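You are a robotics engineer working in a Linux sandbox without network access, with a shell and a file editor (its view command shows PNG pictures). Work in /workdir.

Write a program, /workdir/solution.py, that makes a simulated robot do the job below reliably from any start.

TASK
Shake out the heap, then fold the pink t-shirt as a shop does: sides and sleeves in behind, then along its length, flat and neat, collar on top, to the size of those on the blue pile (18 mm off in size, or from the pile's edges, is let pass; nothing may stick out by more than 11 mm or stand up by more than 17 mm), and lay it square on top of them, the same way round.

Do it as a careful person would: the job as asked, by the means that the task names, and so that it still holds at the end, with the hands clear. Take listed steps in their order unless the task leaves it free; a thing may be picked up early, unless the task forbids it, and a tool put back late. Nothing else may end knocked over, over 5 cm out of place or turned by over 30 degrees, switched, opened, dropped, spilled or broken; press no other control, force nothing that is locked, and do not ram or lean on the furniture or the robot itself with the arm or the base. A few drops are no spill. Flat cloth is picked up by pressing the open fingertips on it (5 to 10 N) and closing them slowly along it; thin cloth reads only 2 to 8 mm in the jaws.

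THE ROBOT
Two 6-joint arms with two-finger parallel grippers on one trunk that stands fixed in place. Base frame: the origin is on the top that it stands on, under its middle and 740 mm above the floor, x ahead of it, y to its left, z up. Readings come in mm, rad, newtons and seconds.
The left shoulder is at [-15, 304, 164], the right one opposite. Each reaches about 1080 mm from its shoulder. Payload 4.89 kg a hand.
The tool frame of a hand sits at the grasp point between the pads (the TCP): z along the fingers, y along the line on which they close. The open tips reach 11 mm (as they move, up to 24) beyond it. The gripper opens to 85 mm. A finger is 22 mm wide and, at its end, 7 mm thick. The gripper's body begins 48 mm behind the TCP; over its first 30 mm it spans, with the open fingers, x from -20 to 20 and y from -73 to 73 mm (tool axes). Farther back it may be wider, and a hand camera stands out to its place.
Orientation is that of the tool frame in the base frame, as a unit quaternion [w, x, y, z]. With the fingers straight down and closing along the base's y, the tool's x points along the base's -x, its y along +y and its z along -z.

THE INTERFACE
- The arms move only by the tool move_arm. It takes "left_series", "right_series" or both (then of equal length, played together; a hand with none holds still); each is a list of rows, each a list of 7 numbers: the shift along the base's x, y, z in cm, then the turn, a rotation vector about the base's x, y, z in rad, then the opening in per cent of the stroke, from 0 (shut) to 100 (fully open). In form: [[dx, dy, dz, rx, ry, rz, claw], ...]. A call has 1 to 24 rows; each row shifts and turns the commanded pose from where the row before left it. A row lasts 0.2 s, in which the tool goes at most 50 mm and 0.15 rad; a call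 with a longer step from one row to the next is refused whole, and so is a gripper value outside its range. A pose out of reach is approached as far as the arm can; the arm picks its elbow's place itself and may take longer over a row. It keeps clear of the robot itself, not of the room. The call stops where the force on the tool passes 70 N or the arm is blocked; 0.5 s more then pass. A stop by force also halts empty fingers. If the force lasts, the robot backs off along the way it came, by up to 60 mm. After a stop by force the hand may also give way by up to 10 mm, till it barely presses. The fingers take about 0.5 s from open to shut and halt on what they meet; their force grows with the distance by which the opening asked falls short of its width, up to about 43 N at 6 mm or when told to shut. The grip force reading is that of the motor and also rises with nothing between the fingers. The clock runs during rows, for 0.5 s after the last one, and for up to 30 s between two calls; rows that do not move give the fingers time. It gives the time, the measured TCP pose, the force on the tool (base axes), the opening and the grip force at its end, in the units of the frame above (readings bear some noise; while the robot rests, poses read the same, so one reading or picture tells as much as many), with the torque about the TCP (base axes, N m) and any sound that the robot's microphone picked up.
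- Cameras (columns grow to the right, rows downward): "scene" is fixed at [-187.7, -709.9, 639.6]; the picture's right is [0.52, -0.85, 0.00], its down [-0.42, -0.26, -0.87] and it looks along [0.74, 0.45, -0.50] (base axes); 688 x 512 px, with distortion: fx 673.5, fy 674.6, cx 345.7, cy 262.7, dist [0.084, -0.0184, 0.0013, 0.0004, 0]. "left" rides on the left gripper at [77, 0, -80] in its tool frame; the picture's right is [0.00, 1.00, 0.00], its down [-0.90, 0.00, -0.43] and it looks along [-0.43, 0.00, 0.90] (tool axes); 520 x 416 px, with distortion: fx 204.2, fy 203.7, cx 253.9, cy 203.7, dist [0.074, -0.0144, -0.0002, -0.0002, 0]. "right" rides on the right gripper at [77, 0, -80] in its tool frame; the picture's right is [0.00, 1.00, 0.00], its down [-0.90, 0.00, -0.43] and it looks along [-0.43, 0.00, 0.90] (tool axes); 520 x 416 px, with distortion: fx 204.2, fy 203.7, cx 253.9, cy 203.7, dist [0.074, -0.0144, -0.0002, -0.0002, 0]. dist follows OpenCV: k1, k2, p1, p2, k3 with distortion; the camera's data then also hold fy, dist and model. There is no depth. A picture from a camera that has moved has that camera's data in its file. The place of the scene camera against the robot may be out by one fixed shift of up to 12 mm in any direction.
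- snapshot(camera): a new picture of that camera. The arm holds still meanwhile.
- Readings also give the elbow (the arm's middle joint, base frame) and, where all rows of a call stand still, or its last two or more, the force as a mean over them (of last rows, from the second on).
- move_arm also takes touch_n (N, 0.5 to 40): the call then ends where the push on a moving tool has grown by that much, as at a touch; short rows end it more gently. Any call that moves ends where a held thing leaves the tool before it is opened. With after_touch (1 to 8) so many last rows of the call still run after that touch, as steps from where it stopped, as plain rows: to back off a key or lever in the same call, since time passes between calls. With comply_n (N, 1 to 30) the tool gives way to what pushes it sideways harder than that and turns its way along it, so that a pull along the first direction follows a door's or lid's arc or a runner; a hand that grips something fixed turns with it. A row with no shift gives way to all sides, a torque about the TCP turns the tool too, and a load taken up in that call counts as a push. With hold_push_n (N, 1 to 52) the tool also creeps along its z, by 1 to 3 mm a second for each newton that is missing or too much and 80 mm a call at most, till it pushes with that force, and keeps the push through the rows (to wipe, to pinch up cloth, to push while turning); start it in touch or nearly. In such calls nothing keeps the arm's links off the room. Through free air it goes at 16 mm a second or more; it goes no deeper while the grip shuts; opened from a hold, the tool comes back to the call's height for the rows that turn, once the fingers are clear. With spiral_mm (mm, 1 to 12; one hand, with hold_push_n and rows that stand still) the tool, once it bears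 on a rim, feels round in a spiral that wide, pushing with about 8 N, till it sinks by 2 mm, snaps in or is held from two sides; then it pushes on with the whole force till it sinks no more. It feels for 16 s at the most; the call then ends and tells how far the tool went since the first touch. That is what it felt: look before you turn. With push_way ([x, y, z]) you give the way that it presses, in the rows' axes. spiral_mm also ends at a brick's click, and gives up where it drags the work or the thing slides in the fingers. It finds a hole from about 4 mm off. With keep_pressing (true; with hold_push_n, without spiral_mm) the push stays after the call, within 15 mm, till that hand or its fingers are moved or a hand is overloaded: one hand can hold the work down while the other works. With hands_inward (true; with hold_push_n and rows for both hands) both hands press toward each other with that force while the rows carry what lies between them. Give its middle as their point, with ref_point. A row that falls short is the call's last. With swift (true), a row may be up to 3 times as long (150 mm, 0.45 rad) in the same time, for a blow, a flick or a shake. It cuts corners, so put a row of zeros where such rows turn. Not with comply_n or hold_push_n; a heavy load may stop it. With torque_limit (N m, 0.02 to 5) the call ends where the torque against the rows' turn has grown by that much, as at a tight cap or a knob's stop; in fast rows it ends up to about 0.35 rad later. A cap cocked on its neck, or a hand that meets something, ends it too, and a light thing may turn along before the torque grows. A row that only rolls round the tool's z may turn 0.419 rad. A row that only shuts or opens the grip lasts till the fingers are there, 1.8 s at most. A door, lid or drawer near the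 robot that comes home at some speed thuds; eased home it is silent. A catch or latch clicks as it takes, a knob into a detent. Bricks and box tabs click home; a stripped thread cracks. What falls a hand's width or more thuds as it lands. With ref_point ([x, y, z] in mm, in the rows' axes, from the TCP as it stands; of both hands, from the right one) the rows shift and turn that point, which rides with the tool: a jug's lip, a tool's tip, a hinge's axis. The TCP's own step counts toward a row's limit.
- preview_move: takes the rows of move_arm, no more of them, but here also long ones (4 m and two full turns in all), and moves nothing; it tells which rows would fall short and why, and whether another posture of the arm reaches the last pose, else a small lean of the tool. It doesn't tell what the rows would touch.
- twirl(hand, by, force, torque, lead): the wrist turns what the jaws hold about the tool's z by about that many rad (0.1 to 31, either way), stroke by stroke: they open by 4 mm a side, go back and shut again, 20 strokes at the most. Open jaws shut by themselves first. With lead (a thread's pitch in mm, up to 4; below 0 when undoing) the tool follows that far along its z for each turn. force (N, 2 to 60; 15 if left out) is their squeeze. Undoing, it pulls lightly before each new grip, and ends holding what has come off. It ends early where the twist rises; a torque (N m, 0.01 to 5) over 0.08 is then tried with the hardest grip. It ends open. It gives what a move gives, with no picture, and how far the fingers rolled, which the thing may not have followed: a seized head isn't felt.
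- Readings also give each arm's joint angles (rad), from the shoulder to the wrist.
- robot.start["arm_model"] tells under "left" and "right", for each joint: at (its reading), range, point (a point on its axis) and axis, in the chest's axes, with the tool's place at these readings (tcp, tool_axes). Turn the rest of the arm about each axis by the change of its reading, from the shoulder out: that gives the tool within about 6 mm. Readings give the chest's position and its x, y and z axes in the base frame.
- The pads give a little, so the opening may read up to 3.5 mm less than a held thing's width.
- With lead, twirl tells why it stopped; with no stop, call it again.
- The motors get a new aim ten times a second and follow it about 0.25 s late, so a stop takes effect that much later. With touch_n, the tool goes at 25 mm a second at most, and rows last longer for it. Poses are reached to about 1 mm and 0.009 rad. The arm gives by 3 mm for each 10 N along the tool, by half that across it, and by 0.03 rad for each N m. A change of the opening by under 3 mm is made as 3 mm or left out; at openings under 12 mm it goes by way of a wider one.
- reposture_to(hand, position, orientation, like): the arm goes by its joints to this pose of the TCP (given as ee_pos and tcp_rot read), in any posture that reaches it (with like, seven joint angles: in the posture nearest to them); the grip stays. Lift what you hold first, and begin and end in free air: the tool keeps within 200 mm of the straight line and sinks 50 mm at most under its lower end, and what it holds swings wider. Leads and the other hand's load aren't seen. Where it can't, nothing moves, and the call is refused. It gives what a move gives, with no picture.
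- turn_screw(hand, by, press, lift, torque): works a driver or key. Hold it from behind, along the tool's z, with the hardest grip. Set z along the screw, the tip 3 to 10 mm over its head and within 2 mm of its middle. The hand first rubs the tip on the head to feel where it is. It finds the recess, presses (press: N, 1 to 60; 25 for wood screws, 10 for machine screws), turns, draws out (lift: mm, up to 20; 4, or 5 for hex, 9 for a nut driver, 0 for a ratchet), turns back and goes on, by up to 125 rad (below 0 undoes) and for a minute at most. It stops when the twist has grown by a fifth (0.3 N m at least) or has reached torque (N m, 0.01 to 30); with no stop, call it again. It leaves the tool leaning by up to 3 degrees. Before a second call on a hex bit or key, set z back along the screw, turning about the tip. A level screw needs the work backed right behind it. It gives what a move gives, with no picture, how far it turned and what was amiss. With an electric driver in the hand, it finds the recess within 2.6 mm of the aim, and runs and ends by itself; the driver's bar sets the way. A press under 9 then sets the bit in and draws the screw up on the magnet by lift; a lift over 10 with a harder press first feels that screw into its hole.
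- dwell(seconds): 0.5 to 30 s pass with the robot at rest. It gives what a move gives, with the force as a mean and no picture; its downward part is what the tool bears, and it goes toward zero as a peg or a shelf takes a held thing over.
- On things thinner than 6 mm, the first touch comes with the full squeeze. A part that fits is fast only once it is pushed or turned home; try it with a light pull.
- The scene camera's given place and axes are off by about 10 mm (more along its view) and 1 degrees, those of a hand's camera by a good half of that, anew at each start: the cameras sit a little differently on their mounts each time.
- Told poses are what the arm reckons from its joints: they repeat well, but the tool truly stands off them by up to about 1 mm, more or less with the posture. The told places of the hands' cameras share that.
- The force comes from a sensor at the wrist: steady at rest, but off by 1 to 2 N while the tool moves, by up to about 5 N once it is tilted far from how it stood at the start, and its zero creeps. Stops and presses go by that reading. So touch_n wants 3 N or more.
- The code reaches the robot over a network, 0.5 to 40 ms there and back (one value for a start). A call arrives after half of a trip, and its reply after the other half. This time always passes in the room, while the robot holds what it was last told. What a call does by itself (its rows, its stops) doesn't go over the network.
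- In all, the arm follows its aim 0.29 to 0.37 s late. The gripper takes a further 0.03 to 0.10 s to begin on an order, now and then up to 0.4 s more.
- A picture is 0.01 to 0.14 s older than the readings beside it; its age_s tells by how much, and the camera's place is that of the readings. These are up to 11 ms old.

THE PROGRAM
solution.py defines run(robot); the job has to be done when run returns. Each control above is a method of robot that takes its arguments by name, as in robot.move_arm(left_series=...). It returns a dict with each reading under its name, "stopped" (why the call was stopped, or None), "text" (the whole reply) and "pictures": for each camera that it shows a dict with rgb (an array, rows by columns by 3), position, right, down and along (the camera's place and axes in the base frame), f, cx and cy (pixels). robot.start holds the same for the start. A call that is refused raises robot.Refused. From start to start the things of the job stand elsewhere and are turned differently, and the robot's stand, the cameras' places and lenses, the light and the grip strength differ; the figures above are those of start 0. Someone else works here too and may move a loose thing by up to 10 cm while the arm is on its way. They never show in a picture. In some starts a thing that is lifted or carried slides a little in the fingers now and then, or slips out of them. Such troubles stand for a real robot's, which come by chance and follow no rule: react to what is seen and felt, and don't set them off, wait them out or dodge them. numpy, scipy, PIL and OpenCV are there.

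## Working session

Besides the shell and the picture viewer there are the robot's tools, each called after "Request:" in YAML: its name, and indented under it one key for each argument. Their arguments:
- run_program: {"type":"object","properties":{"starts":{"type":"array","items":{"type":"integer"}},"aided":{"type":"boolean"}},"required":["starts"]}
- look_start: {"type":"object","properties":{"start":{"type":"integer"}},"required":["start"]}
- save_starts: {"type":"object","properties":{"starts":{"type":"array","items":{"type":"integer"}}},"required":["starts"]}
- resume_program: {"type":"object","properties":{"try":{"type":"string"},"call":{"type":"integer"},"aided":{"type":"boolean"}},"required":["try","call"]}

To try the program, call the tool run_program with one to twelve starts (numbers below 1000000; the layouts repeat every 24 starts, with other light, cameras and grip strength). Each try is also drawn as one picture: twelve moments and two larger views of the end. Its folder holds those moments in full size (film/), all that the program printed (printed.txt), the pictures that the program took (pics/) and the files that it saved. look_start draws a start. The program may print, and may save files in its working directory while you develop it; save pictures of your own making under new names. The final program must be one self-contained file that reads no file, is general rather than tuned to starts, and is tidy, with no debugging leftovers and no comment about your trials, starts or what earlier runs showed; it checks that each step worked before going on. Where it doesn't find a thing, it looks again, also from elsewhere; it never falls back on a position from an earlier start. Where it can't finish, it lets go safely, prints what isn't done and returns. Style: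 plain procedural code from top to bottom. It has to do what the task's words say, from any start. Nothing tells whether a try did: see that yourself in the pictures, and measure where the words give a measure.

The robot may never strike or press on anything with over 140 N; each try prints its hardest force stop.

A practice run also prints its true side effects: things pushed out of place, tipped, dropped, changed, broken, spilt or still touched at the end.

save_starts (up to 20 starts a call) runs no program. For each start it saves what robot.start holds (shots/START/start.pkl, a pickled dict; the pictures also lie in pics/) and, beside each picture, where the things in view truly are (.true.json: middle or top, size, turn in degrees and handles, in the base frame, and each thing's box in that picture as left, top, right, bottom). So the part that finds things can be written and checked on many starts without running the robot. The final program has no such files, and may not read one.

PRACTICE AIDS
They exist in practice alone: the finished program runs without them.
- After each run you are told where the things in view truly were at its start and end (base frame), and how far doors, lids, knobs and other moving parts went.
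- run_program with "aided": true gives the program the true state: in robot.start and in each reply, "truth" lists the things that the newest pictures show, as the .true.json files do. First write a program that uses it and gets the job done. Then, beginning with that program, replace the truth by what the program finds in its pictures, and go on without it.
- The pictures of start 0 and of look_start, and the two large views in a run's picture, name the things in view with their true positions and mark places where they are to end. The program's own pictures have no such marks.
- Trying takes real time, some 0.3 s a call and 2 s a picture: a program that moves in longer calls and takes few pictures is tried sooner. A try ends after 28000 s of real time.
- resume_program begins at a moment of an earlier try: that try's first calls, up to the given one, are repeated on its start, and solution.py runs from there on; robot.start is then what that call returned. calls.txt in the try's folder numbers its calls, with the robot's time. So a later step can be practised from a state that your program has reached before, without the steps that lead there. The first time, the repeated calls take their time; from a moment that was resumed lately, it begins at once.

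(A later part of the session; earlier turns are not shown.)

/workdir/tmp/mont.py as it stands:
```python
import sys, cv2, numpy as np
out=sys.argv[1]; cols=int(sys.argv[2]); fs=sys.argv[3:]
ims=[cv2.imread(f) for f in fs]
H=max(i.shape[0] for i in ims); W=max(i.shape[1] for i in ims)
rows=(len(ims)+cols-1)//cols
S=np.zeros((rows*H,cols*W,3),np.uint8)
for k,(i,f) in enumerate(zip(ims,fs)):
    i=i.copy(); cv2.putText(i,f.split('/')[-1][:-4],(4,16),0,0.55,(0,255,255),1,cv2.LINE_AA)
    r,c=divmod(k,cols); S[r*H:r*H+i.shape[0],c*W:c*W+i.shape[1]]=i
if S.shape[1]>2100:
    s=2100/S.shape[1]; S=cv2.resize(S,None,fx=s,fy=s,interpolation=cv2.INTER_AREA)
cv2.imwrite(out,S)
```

View /workdir/tmp/m.png

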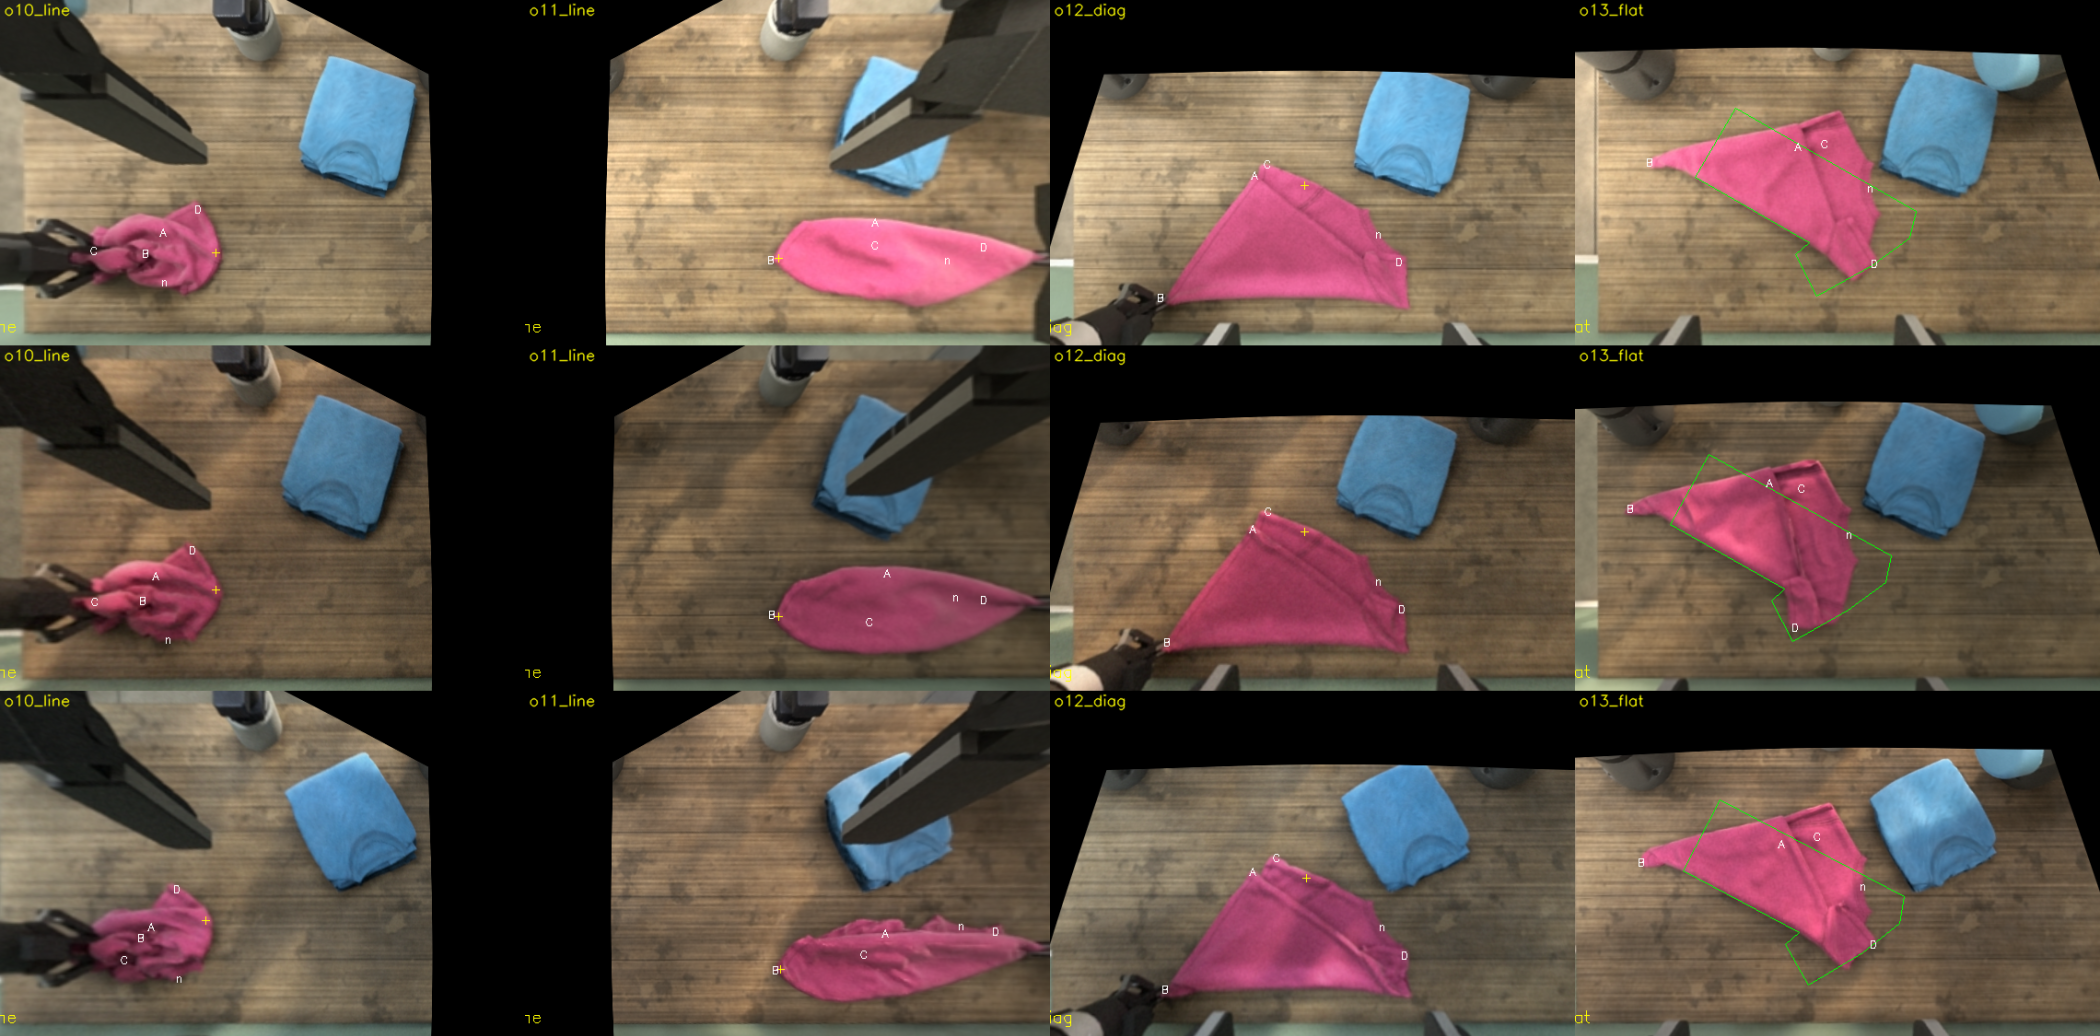

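```bash
cd /workdir/runs; python3 ../tmp/mont.py ../tmp/m.png 4 $(for s in 0 3 14 18 21 22 11 16; do ls 027_start$s/o*_{diag,flat}.png | sort | head -2; done); head -40 027_start1/log.txt | cut -c1-250
```

```text
[3s t=2.9] L[400 330 420] F[ 0.3 -1.4  0.6] w85.1 g0.2 R[ 400 -180  540] F[ 1.1 -0.5 -0.4] w85.1 g0.0 
TRUTH 1 {'centre': [393.0, -245.0, 35.0], 'top_z': 128.0, 'own_corners': [[313.0, -244.0, 2.0], [388.0, -223.0, 1.0], [414.0, -343.0, 1.0], [330.0, -175.0, 3.0]], 'lies_open': 0.17, 'neck': [488.0, -294.0, 2.0]}
TRUTH 2 {'centre': [393.0, -245.0, 35.0], 'top_z': 128.0, 'own_corners': [[313.0, -244.0, 2.0], [388.0, -223.0, 1.0], [414.0, -343.0, 1.0], [330.0, -175.0, 3.0]], 'lies_open': 0.17, 'neck': [488.0, -294.0, 2.0]}
[7s t=4.8] L[400 180 540] F[0.5 0.5 0.7] w85.1 g0.0 R[ 400 -330  420] F[ 0.   0.2 -0.3] w85.1 g0.0 
TRUTH 3 {'centre': [393.0, -245.0, 35.0], 'top_z': 128.0, 'own_corners': [[313.0, -244.0, 2.0], [388.0, -223.0, 1.0], [414.0, -343.0, 1.0], [330.0, -175.0, 3.0]], 'lies_open': 0.17, 'neck': [488.0, -294.0, 2.0]}
TRUTH 4 {'centre': [393.0, -245.0, 35.0], 'top_z': 128.0, 'own_corners': [[313.0, -244.0, 2.0], [388.0, -223.0, 1.0], [414.0, -343.0, 1.0], [330.0, -175.0, 3.0]], 'lies_open': 0.17, 'neck': [488.0, -294.0, 2.0]}
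[10s t=7.1] L[290 170 260] F[ 0.7 -0.6  2.4] w85.1 g0.0 R[ 400 -220  260] F[ 0.8 -0.3  0.4] w85.1 g0.0 
TRUTH 5 {'centre': [393.0, -245.0, 35.0], 'top_z': 128.0, 'own_corners': [[313.0, -244.0, 2.0], [388.0, -223.0, 1.0], [414.0, -343.0, 1.0], [330.0, -175.0, 3.0]], 'lies_open': 0.17, 'neck': [488.0, -294.0, 2.0]}
TRUTH 6 {'centre': [393.0, -245.0, 35.0], 'top_z': 128.0, 'own_corners': [[313.0, -244.0, 2.0], [388.0, -223.0, 1.0], [414.0, -343.0, 1.0], [330.0, -175.0, 3.0]], 'lies_open': 0.17, 'neck': [488.0, -294.0, 2.0]}
[14s t=8.6] L[400 151 241] F[-1.2  0.5  0.3] w85.1 g0.1 R[ 380 -330  330] F[ 1.8 -0.2  0.1] w85.1 g0.1 
TRUTH 7 {'centre': [393.0, -245.0, 35.0], 'top_z': 128.0, 'own_corners': [[313.0, -244.0, 2.0], [388.0, -223.0, 1.0], [414.0, -343.0, 1.0], [330.0, -175.0, 3.0]], 'lies_open': 0.17, 'neck': [488.0, -294.0, 2.0]}
TRUTH 8 {'centre': [393.0, -245.0, 35.0], 'top_z': 128.0, 'own_corners': [[313.0, -244.0, 2.0], [388.0, -223.0, 1.0], [414.0, -343.0, 1.0], [330.0, -175.0, 3.0]], 'lies_open': 0.17, 'neck': [488.0, -294.0, 2.0]}
TRUTH 9 {'centre': [393.0, -245.0, 35.0], 'top_z': 128.0, 'own_corners': [[313.0, -244.0, 2.0], [388.0, -223.0, 1.0], [414.0, -343.0, 1.0], [330.0, -175.0, 3.0]], 'lies_open': 0.17, 'neck': [488.0, -294.0, 2.0]}
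[21s t=11.8] L[420 450 330] F[-0.4 -0.7 -0.4] w85.1 g0.0 R[ 389 -253  203] F[0.  0.  0.4] w85.1 g0.1 
[60s t=13.7] L[420 450 330] F[-0.6 -0.7 -0.2] w85.1 g0.1 R[ 389 -254   44] F[0.  0.  1.7] w85.1 g0.3 
[213s t=18.3] L[460 400 330] F[ 0.1 -0.1 -0.1] w85.1 g0.1 R[460 -21 428] F[ 0.9 -0.8  0.4] w19.8 g22.8 
[279s t=21.0] L[460 400 330] F[-0.2 -0.3  0.5] w85.1 g0.0 R[460 -20 429] F[ 0.7 -0.2  0.7] w19.8 g22.8 
[370s t=24.5] L[480 151 380] F[ 0.1 -0.1  0.1] w85.1 g0.2 R[ 480 -280   51] F[-0.1  0.8  3.1] w19.8 g22.7 
TRUTH 10 {'centre': [469.0, -251.0, 23.0], 'top_z': 84.0, 'own_corners': [[425.0, -205.0, 20.0], [470.0, -245.0, 9.0], [465.0, -357.0, 1.0], [374.0, -132.0, 1.0]], 'lies_open': 0.23, 'neck': [533.0, -204.0, 6.0]}
[428s t=27.3] L[468 -92  45] F[-0.5  0.1  0.3] w55.1 g0.1 R[ 480 -280   51] F[-0.1  1.   2.9] w19.8 g22.6 
[449s t=28.4] L[468 -92  22] F[-0.3  0.4  4.4] w55.5 g0.2 R[ 480 -280   51] F[-0.2  0.8  3. ] w19.8 g23.0 
[608s t=37.5] L[459  20 650] F[-1.1  2.8 -1. ] w4.9 g6.1 R[ 459 -400  330] F[0.  0.1 0.2] w85.1 g0.2 
[628s t=39.4] L[460  20 650] F[-1.1  3.2 -0.8] w4.9 g5.9 R[ 460 -400  330] F[-0.3  0.2  0. ] w85.1 g0.0 
[670s t=42.7] L[479 500  50] F[-0.1 -0.6  0.1] w4.9 g6.3 R[ 480 -150  379] F[ 0.1 -0.1  0.2] w85.1 g0.1 
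TRUTH 11 {'centre': [485.0, 265.0, 18.0], 'top_z': 48.0, 'own_corners': [[403.0, 200.0, 3.0], [484.0, -27.0, 8.0], [452.0, 199.0, 1.0], [457.0, 434.0, 1.0]], 'lies_open': 0.38, 'neck': [484.0, 356.0, 4.0]}
[687s t=44.5] L[479 500  50] F[ 0.2 -0.4  0.1] w4.9 g6.4 R[480  -9  45] F[ 0.  -0.2  0.4] w55.1 g0.2 
[696s t=45.5] L[480 500  50] F[-0.2 -0.4  0.2] w4.9 g5.9 R[481  -8  22] F[ 0.6 -0.3  4.3] w55.5 g0.8 
[811s t=55.5] L[261 204 442] F[ 0.5 -0.6 -0.2] w4.9 g5.7 R[ 265 -303  442] F[ 0.5 -0.1 -0.3] w4.6 g3.0 
[847s t=58.2] L[566 204  40] F[-1.1 -0.4 -0.3] w4.9 g6.5 R[ 566 -305   40] F[0.2 0.3 0.2] w4.6 g2.6 
[881s t=61.0] L[432  60 440] F[ 0.4 -0.5  0.1] w85.1 g0.0 R[ 566 -305   40] F[-0.2  0.3  0.2] w4.6 g3.0 
TRUTH 12 {'centre': [470.0, -24.0, 7.0], 'top_z': 32.0, 'own_corners': [[301.0, -115.0, 14.0], [566.0, -321.0, 23.0], [277.0, -89.0, 5.0], [489.0, 197.0, 3.0]], 'lies_open': 0.54, 'neck': [428.0, 153.0, 2.0]}
[904s t=62.9] L[323  -8  46] F[-0.1 -0.1  0.6] w45.2 g0.0 R[ 566 -305   40] F[0.  0.3 0.1] w4.6 g2.4 
[925s t=64.7] L[324  -7  25] F[0.7 0.9 7.2] w36.9 g1.2 R[ 566 -305   40] F[0.  0.1 0. ] w4.6 g2.2 
[1050s t=74.5] L[442 166 522] F[-0.3 -1.2 -0.7] w4.2 g6.7 R[ 441 -246  523] F[ 0.2  1.2 -0.3] w4.6 g2.5 
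[1114s t=79.7] L[176   1  34] F[ 0.8 -0.8  0.3] w4.2 g7.1 R[ 282 -398   35] F[ 0.6  0.8 -0.1] w3.0 g25.7 
[1128s t=81.5] L[190   6 104] F[-0.1 -0.3  0. ] w30.0 g0.1 R[ 297 -395  104] F[ 0.6 -0.2 -0.4] w30.4 g0.0 
[1131s t=84.6] L[400 400 349] F[-0.5 -0.1 -0.4] w85.1 g0.0 R[411 -71 470] F[ 0.9 -0.4 -0.3] w85.1 g0.0 
TRUTH 13 {'centre': [313.0, -96.0, 9.0], 'top_z': 29.0, 'own_corners': [[239.0, -76.0, 1.0], [273.0, -399.0, 2.0], [232.0, -19.0, 1.0], [492.0, 89.0, 1.0]], 'lies_open': 0.48, 'neck': [329.0, 81.0, 2.0]}
[1136s t=87.4] L[459 111  48] F[ 0.  -0.2  0.2] w33.4 g0.0 R[ 251 -250   50] F[0.3 0.1 0.1] w34.6 g0.1 
[1161s t=89.9] L[459 112  23] F[-1.3  1.1  3. ] w33.8 g0.9 R[ 253 -249   29] F[-1.5  0.7 13.8] w31.9 g3.0 
```

View /workdir/tmp/m.png

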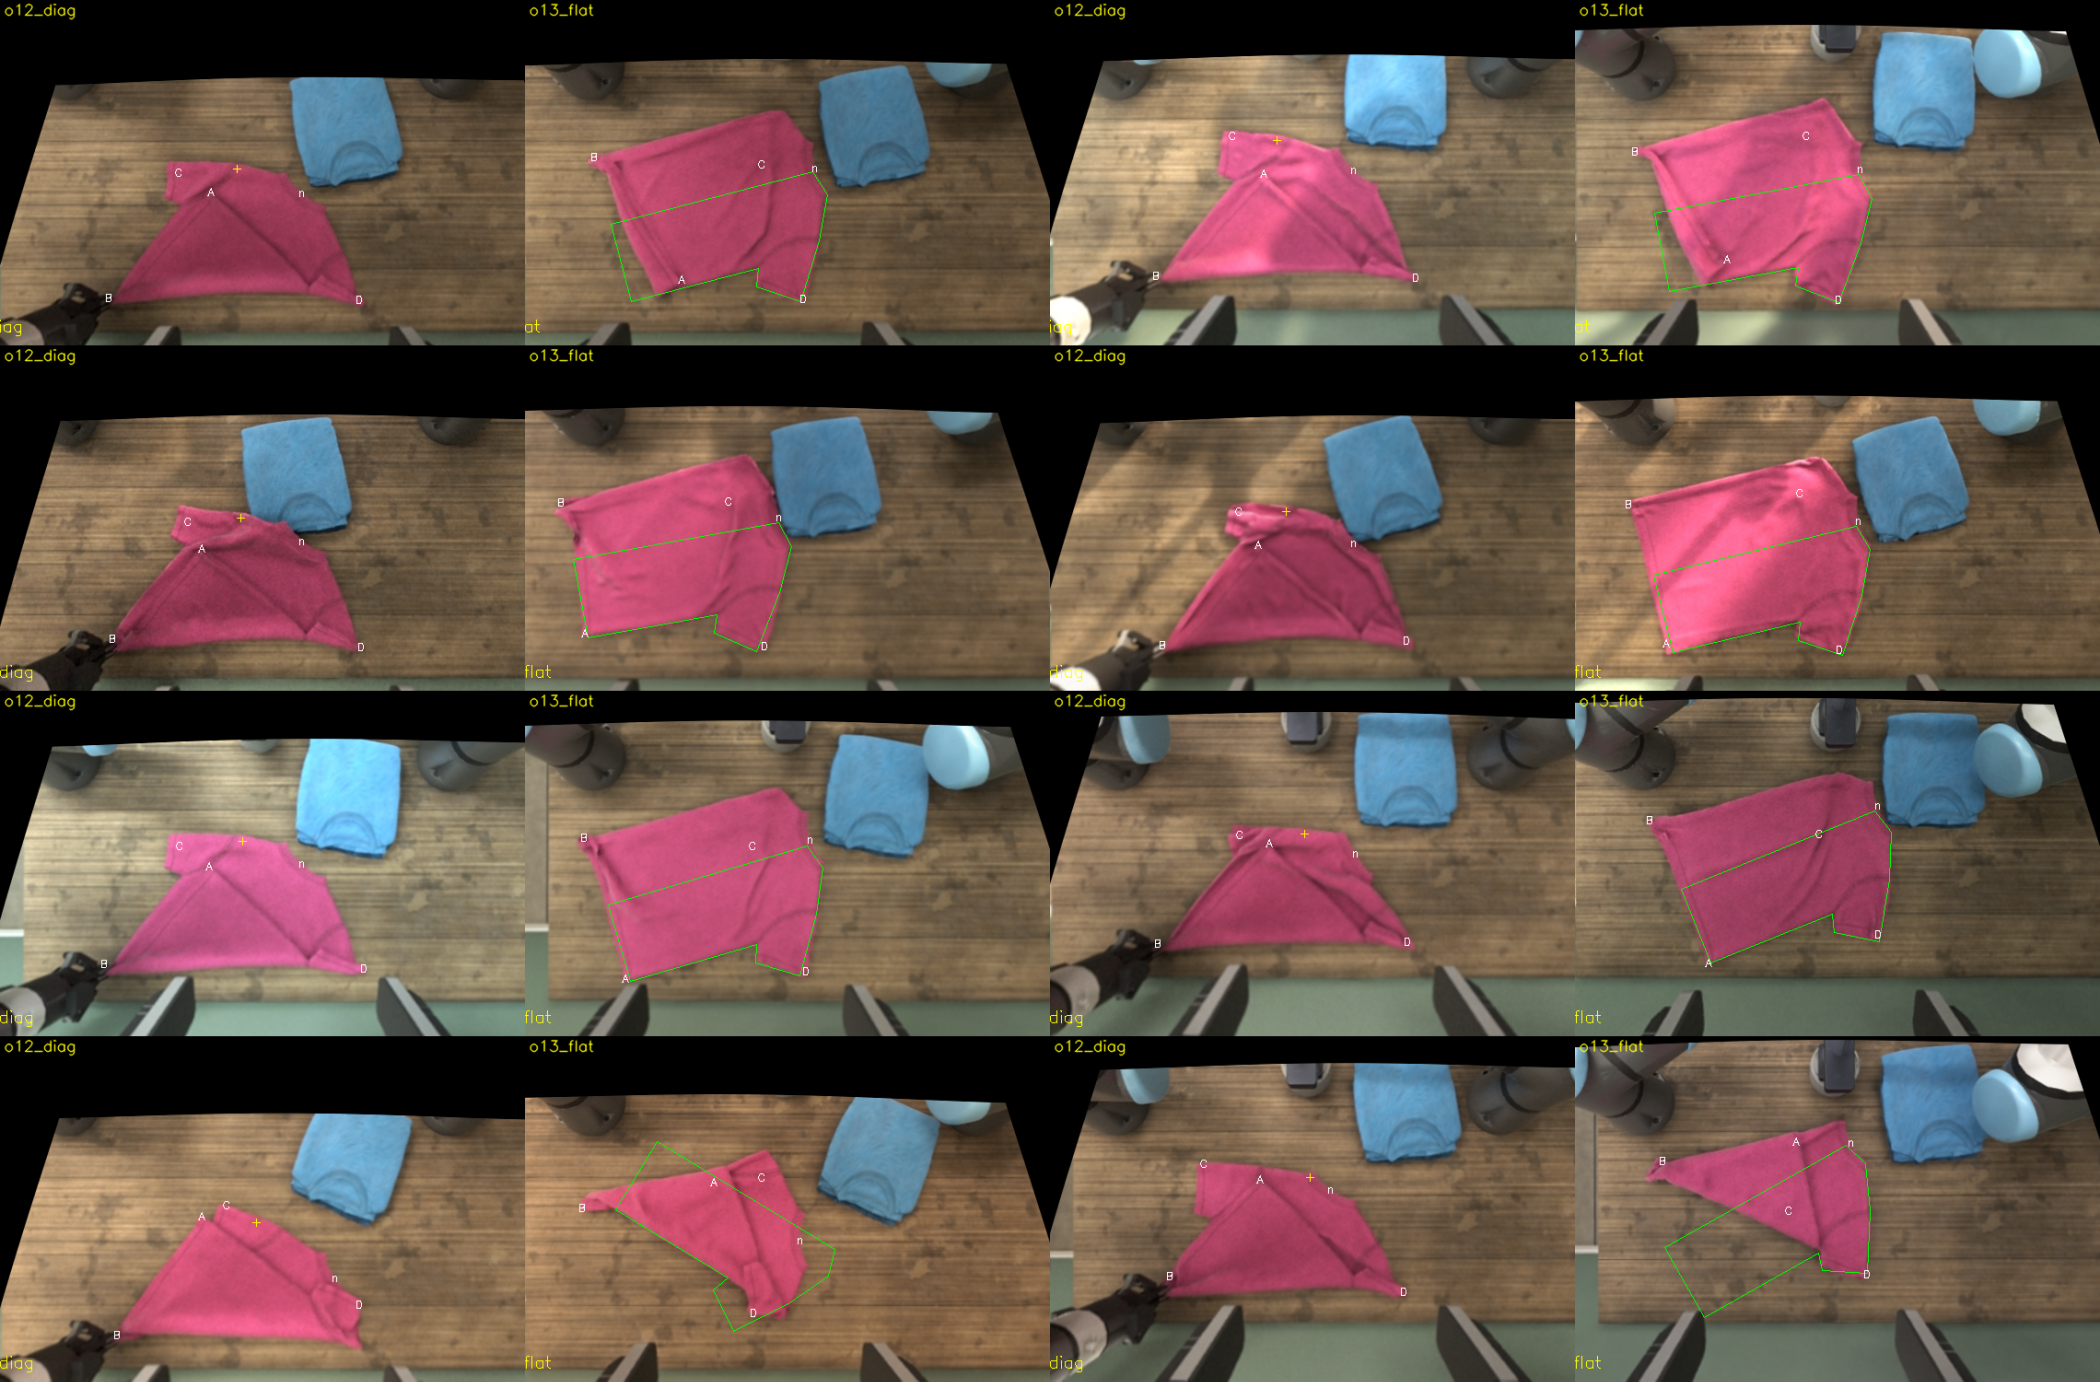

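```bash
cd /workdir/runs; for s in 0 3 14 18 21 22; do echo "=== $s"; cat 027_start$s/printed.txt | cut -c1-220; done; python3 ../tmp/mont.py ../tmp/m.png 5 $(for s in 0 3 14 18 21; do ls 027_start$s/c*_packet.png; done) $(for s in 0 3 14 18 21; do ls 027_start$s/c*_result.png; done) $(for s in 0 3 14 18 21; do ls 027_start$s/c*_side.png; done)
```

```text
=== 0
{'sleeve': 'tip', 'tilt': 0.0, 'wipe': 14.0, 'gap': 34.0}
calibration (1188, np.float64(0.2773216264706093))
wall 642.0
pile (array([199.5, 181. ]), array([1. , 0.2]), np.float64(1.0), array([ 0.1,  0. , -0. , -0. ], dtype=float32))
fit 0.78 collar side 0.97
96.6 ['stopped in row 5 (right hand): the force on the tool passed its limit at 70 N (the readings are from after the stop); the commanded pose is now the me']
fit 0.82 collar side 0.99
192.6 ["stopped in row 10 (right hand): the force on the tool changed by as much as was asked; the commanded pose now lies on the row's line, as far along as "]
span 449.4
fit 0.85 collar side 0.97
  ring 0.022 True
  bow 2 corner [-13.5 275.2] sleeve [348.8 367.8] collar [475.2 101.5] front True
span 460.0
fit 0.82 collar side 0.97
  ring 0.019 False
  bow 2 corner [ -8.9 270.1] sleeve [354.4 359. ] collar [472.1  94.6] front False
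strip [ 4.3  1.9 -0.   1.9  2.4] [205.7 211.6 211.1 208.6 208.2] top 27.0
leans 0 (0, -0.2)
pile (array([199.7, 181.1]), array([1. , 0.2]), np.float64(1.0), array([ 0.1,  0. , -0. , -0. ], dtype=float32))
packet [256.7 220.9] top 46.0
leans -0.12 (0, 0)
lay leans 0.3 0.15
True
result [-38.  -13.2] [266.3 216.7] 6.2 top 121.0
=== 3
{'sleeve': 'tip', 'tilt': 0.0, 'wipe': 14.0, 'gap': 34.0}
calibration (1138, np.float64(0.3432703029412352))
wall 594.0
pile (array([123.8, 182.2]), array([ 1., -0.]), np.float64(1.0), array([ 0.1,  0. , -0. , -0. ], dtype=float32))
fit 0.74 collar side 0.98
fit 0.86 collar side 0.96
170.3 ["stopped in row 10 (right hand): the force on the tool changed by as much as was asked; the commanded pose now lies on the row's line, as far along as "]
span 454.4
fit 0.68 collar side 0.96
  ring 0.061 False
  bow 2 corner [ -2.1 285.6] sleeve [347.8 355. ] collar [493. 114.] front False
strip [ 4.6  0.5 -0.2  0.6  3. ] [203.9 207.1 200.8 199.6 197. ] top 33.0
leans 0 (0, -0.2)
pile (array([123.1, 182.2]), array([ 1., -0.]), np.float64(1.0), array([ 0.1, -0. , -0. , -0. ], dtype=float32))
packet [258.7 209.9] top 46.0
leans -0.12 (0, 0)
lay leans 0.6 0.45
True
246.1 ['right hand out of reach, approached as far as the arm can: row 10 (row 10: the arm would meet the other arm; short by 19.0 mm and 0.052 rad)']
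result [-29.1 -13.2] [233. 219.] 4.1 top 106.0
=== 14
{'sleeve': 'middle', 'tilt': 0.0, 'wipe': 14.0, 'gap': 34.0}
calibration (1160, np.float64(0.22576452839537353))
wall 644.0
pile (array([212. ,  77.8]), array([1. , 0.2]), np.float64(1.0), array([ 0.1,  0. , -0. , -0. ], dtype=float32))
fit 0.88 collar side 0.98
93.8 ["stopped in row 10 (right hand): the force on the tool changed by as much as was asked; the commanded pose now lies on the row's line, as far along as "]
span 449.8
fit 0.95 collar side 0.98
  ring 0.064 True
  bow 2 corner [-18.6 281.4] sleeve [346.8 378.5] collar [471.8 107.7] front True
span 460.0
fit 0.82 collar side 0.98
  ring 0.01 False
  bow 1 corner [-24.6 268.6] sleeve [336.  367.9] collar [466.7 103.9] front False
strip [4.3 1.1 1.9 3.6 2.8] [204.8 210.1 208.7 208.2 214. ] top 29.0
leans -0.24 (-0.08, -0.3)
pile (array([210.2,  80.7]), array([1. , 0.2]), np.float64(1.0), array([ 0.1,  0. , -0. , -0. ], dtype=float32))
packet [256. 216.] top 35.0
leans -0.12 (0, 0)
lay leans 0 0
True
result [-28.5   3.2] [234.7 214.4] 0.0 top 87.0
=== 18
{'sleeve': 'tip', 'tilt': 0.0, 'wipe': 14.0, 'gap': 34.0}
calibration (994, np.float64(0.20950173688692075))
wall 644.0
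pile (array([215.2, 154.6]), array([1. , 0.3]), np.float64(1.0), array([ 0.1, -0. , -0. , -0. ], dtype=float32))
fit 0.83 collar side 0.97
98.2 ["stopped in row 10 (right hand): the force on the tool changed by as much as was asked; the commanded pose now lies on the row's line, as far along as "]
span 443.1
fit 0.89 collar side 0.98
  ring 0.064 True
  bow 1 corner [-23.7 260.3] sleeve [336.5 377.1] collar [469.8 108. ] front True
span 460.0
fit 0.78 collar side 0.98
  ring 0.042 False
  bow 2 corner [-32.9 251.7] sleeve [340.7 364.5] collar [465.2  89.9] front False
span 460.0
fit 0.8 collar side 0.97
  ring 0.032 True
  bow 2 corner [-27.3 268.8] sleeve [344.1 366.2] collar [472.1  94.8] front True
span 460.0
fit 0.83 collar side 0.97
  ring -0.01 False
  bow 1 corner [-18.9 268.2] sleeve [352.9 364. ] collar [472.6  94.1] front False
strip [2.4 0.7 0.4 2.1 5.2] [188.8 203.3 210.1 209.2 206.7] top 28.0
leans -0.12 (0, -0.2)
pile (array([215. , 154.9]), array([1. , 0.3]), np.float64(1.0), array([0.1, 0. , 0. , 0. ], dtype=float32))
packet [258.2 214.1] top 41.0
leans -0.12 (0, 0)
lay leans 0 0
True
result [-24.4 -12.6] [222.4 233.9] 3.7 top 111.0
=== 21
{'sleeve': 'middle', 'tilt': 0.0, 'wipe': 14.0, 'gap': 34.0}
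calibration (1076, np.float64(0.22878306977722218))
wall 594.0
pile (array([151.2, 190.9]), array([ 1. , -0.1]), np.float64(1.0), array([ 0.1, -0. , -0. , -0. ], dtype=float32))
fit 0.82 collar side 0.96
88.0 ["stopped in row 10 (right hand): the force on the tool changed by as much as was asked; the commanded pose now lies on the row's line, as far along as "]
span 445.5
fit 0.86 collar side 0.98
  ring 0.05 True
  bow 2 corner [-26.5 269.2] sleeve [337.9 377.2] collar [470.6 106.3] front True
span 460.0
fit 0.8 collar side 0.98
  ring -0.002 False
  bow 2 corner [-22.5 263.3] sleeve [348.  364.6] collar [470.3  97. ] front False
strip [-3.2 -1.3 -0.2  1.8  1.4] [190.1 185.4 187.8 186.8 184.9] top 33.0
leans 0 (-0.15, -0.3)
pile (array([150.2, 190.9]), array([ 1. , -0.1]), np.float64(1.0), array([ 0.1, -0. , -0. , -0. ], dtype=float32))
packet [258.  193.9] top 48.0
leans -0.12 (0, 0)
lay leans 0.45 0.3
True
179.8 ['right hand out of reach, approached as far as the arm can: row 10 (row 10: the arm would meet the other arm; short by 8.0 mm and 0.017 rad)']
result [-13.4  13.7] [225.8 211.9] -5.9 top 87.0
=== 22
{'sleeve': 'tip', 'tilt': 0.35, 'wipe': 11.0, 'gap': 30.0}
calibration (1106, np.float64(0.25474177864775527))
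wall 544.0
pile (array([ 97. , 202.3]), array([1., 0.]), np.float64(1.0), array([ 0.1, -0. , -0. ,  0. ], dtype=float32))
fit 1.0 collar side 0.93
88.3 ["stopped in row 10 (right hand): the force on the tool changed by as much as was asked; the commanded pose now lies on the row's line, as far along as "]
span 453.4
fit 0.98 collar side 0.98
  ring 0.07 True
  bow 2 corner [-18.5 275.4] sleeve [340.8 372.1] collar [476.8 104.5] front True
span 460.0
fit 0.78 collar side 0.97
  ring 0.006 False
  bow 1 corner [-14.1 261.7] sleeve [344.4 352.9] collar [474.1  92.4] front False
strip [ 0.1  0.5  0.8  0.2 -0.4] [199.4 204.8 206.2 201.8 203.3] top 24.0
leans 0 (-0.25, -0.4)
138.3 ['the left forearm leant on something, up to 55 N', 'stopped in row 15 (left hand): the arm was blocked; the commanded pose is now the measured one']
hem lost
```

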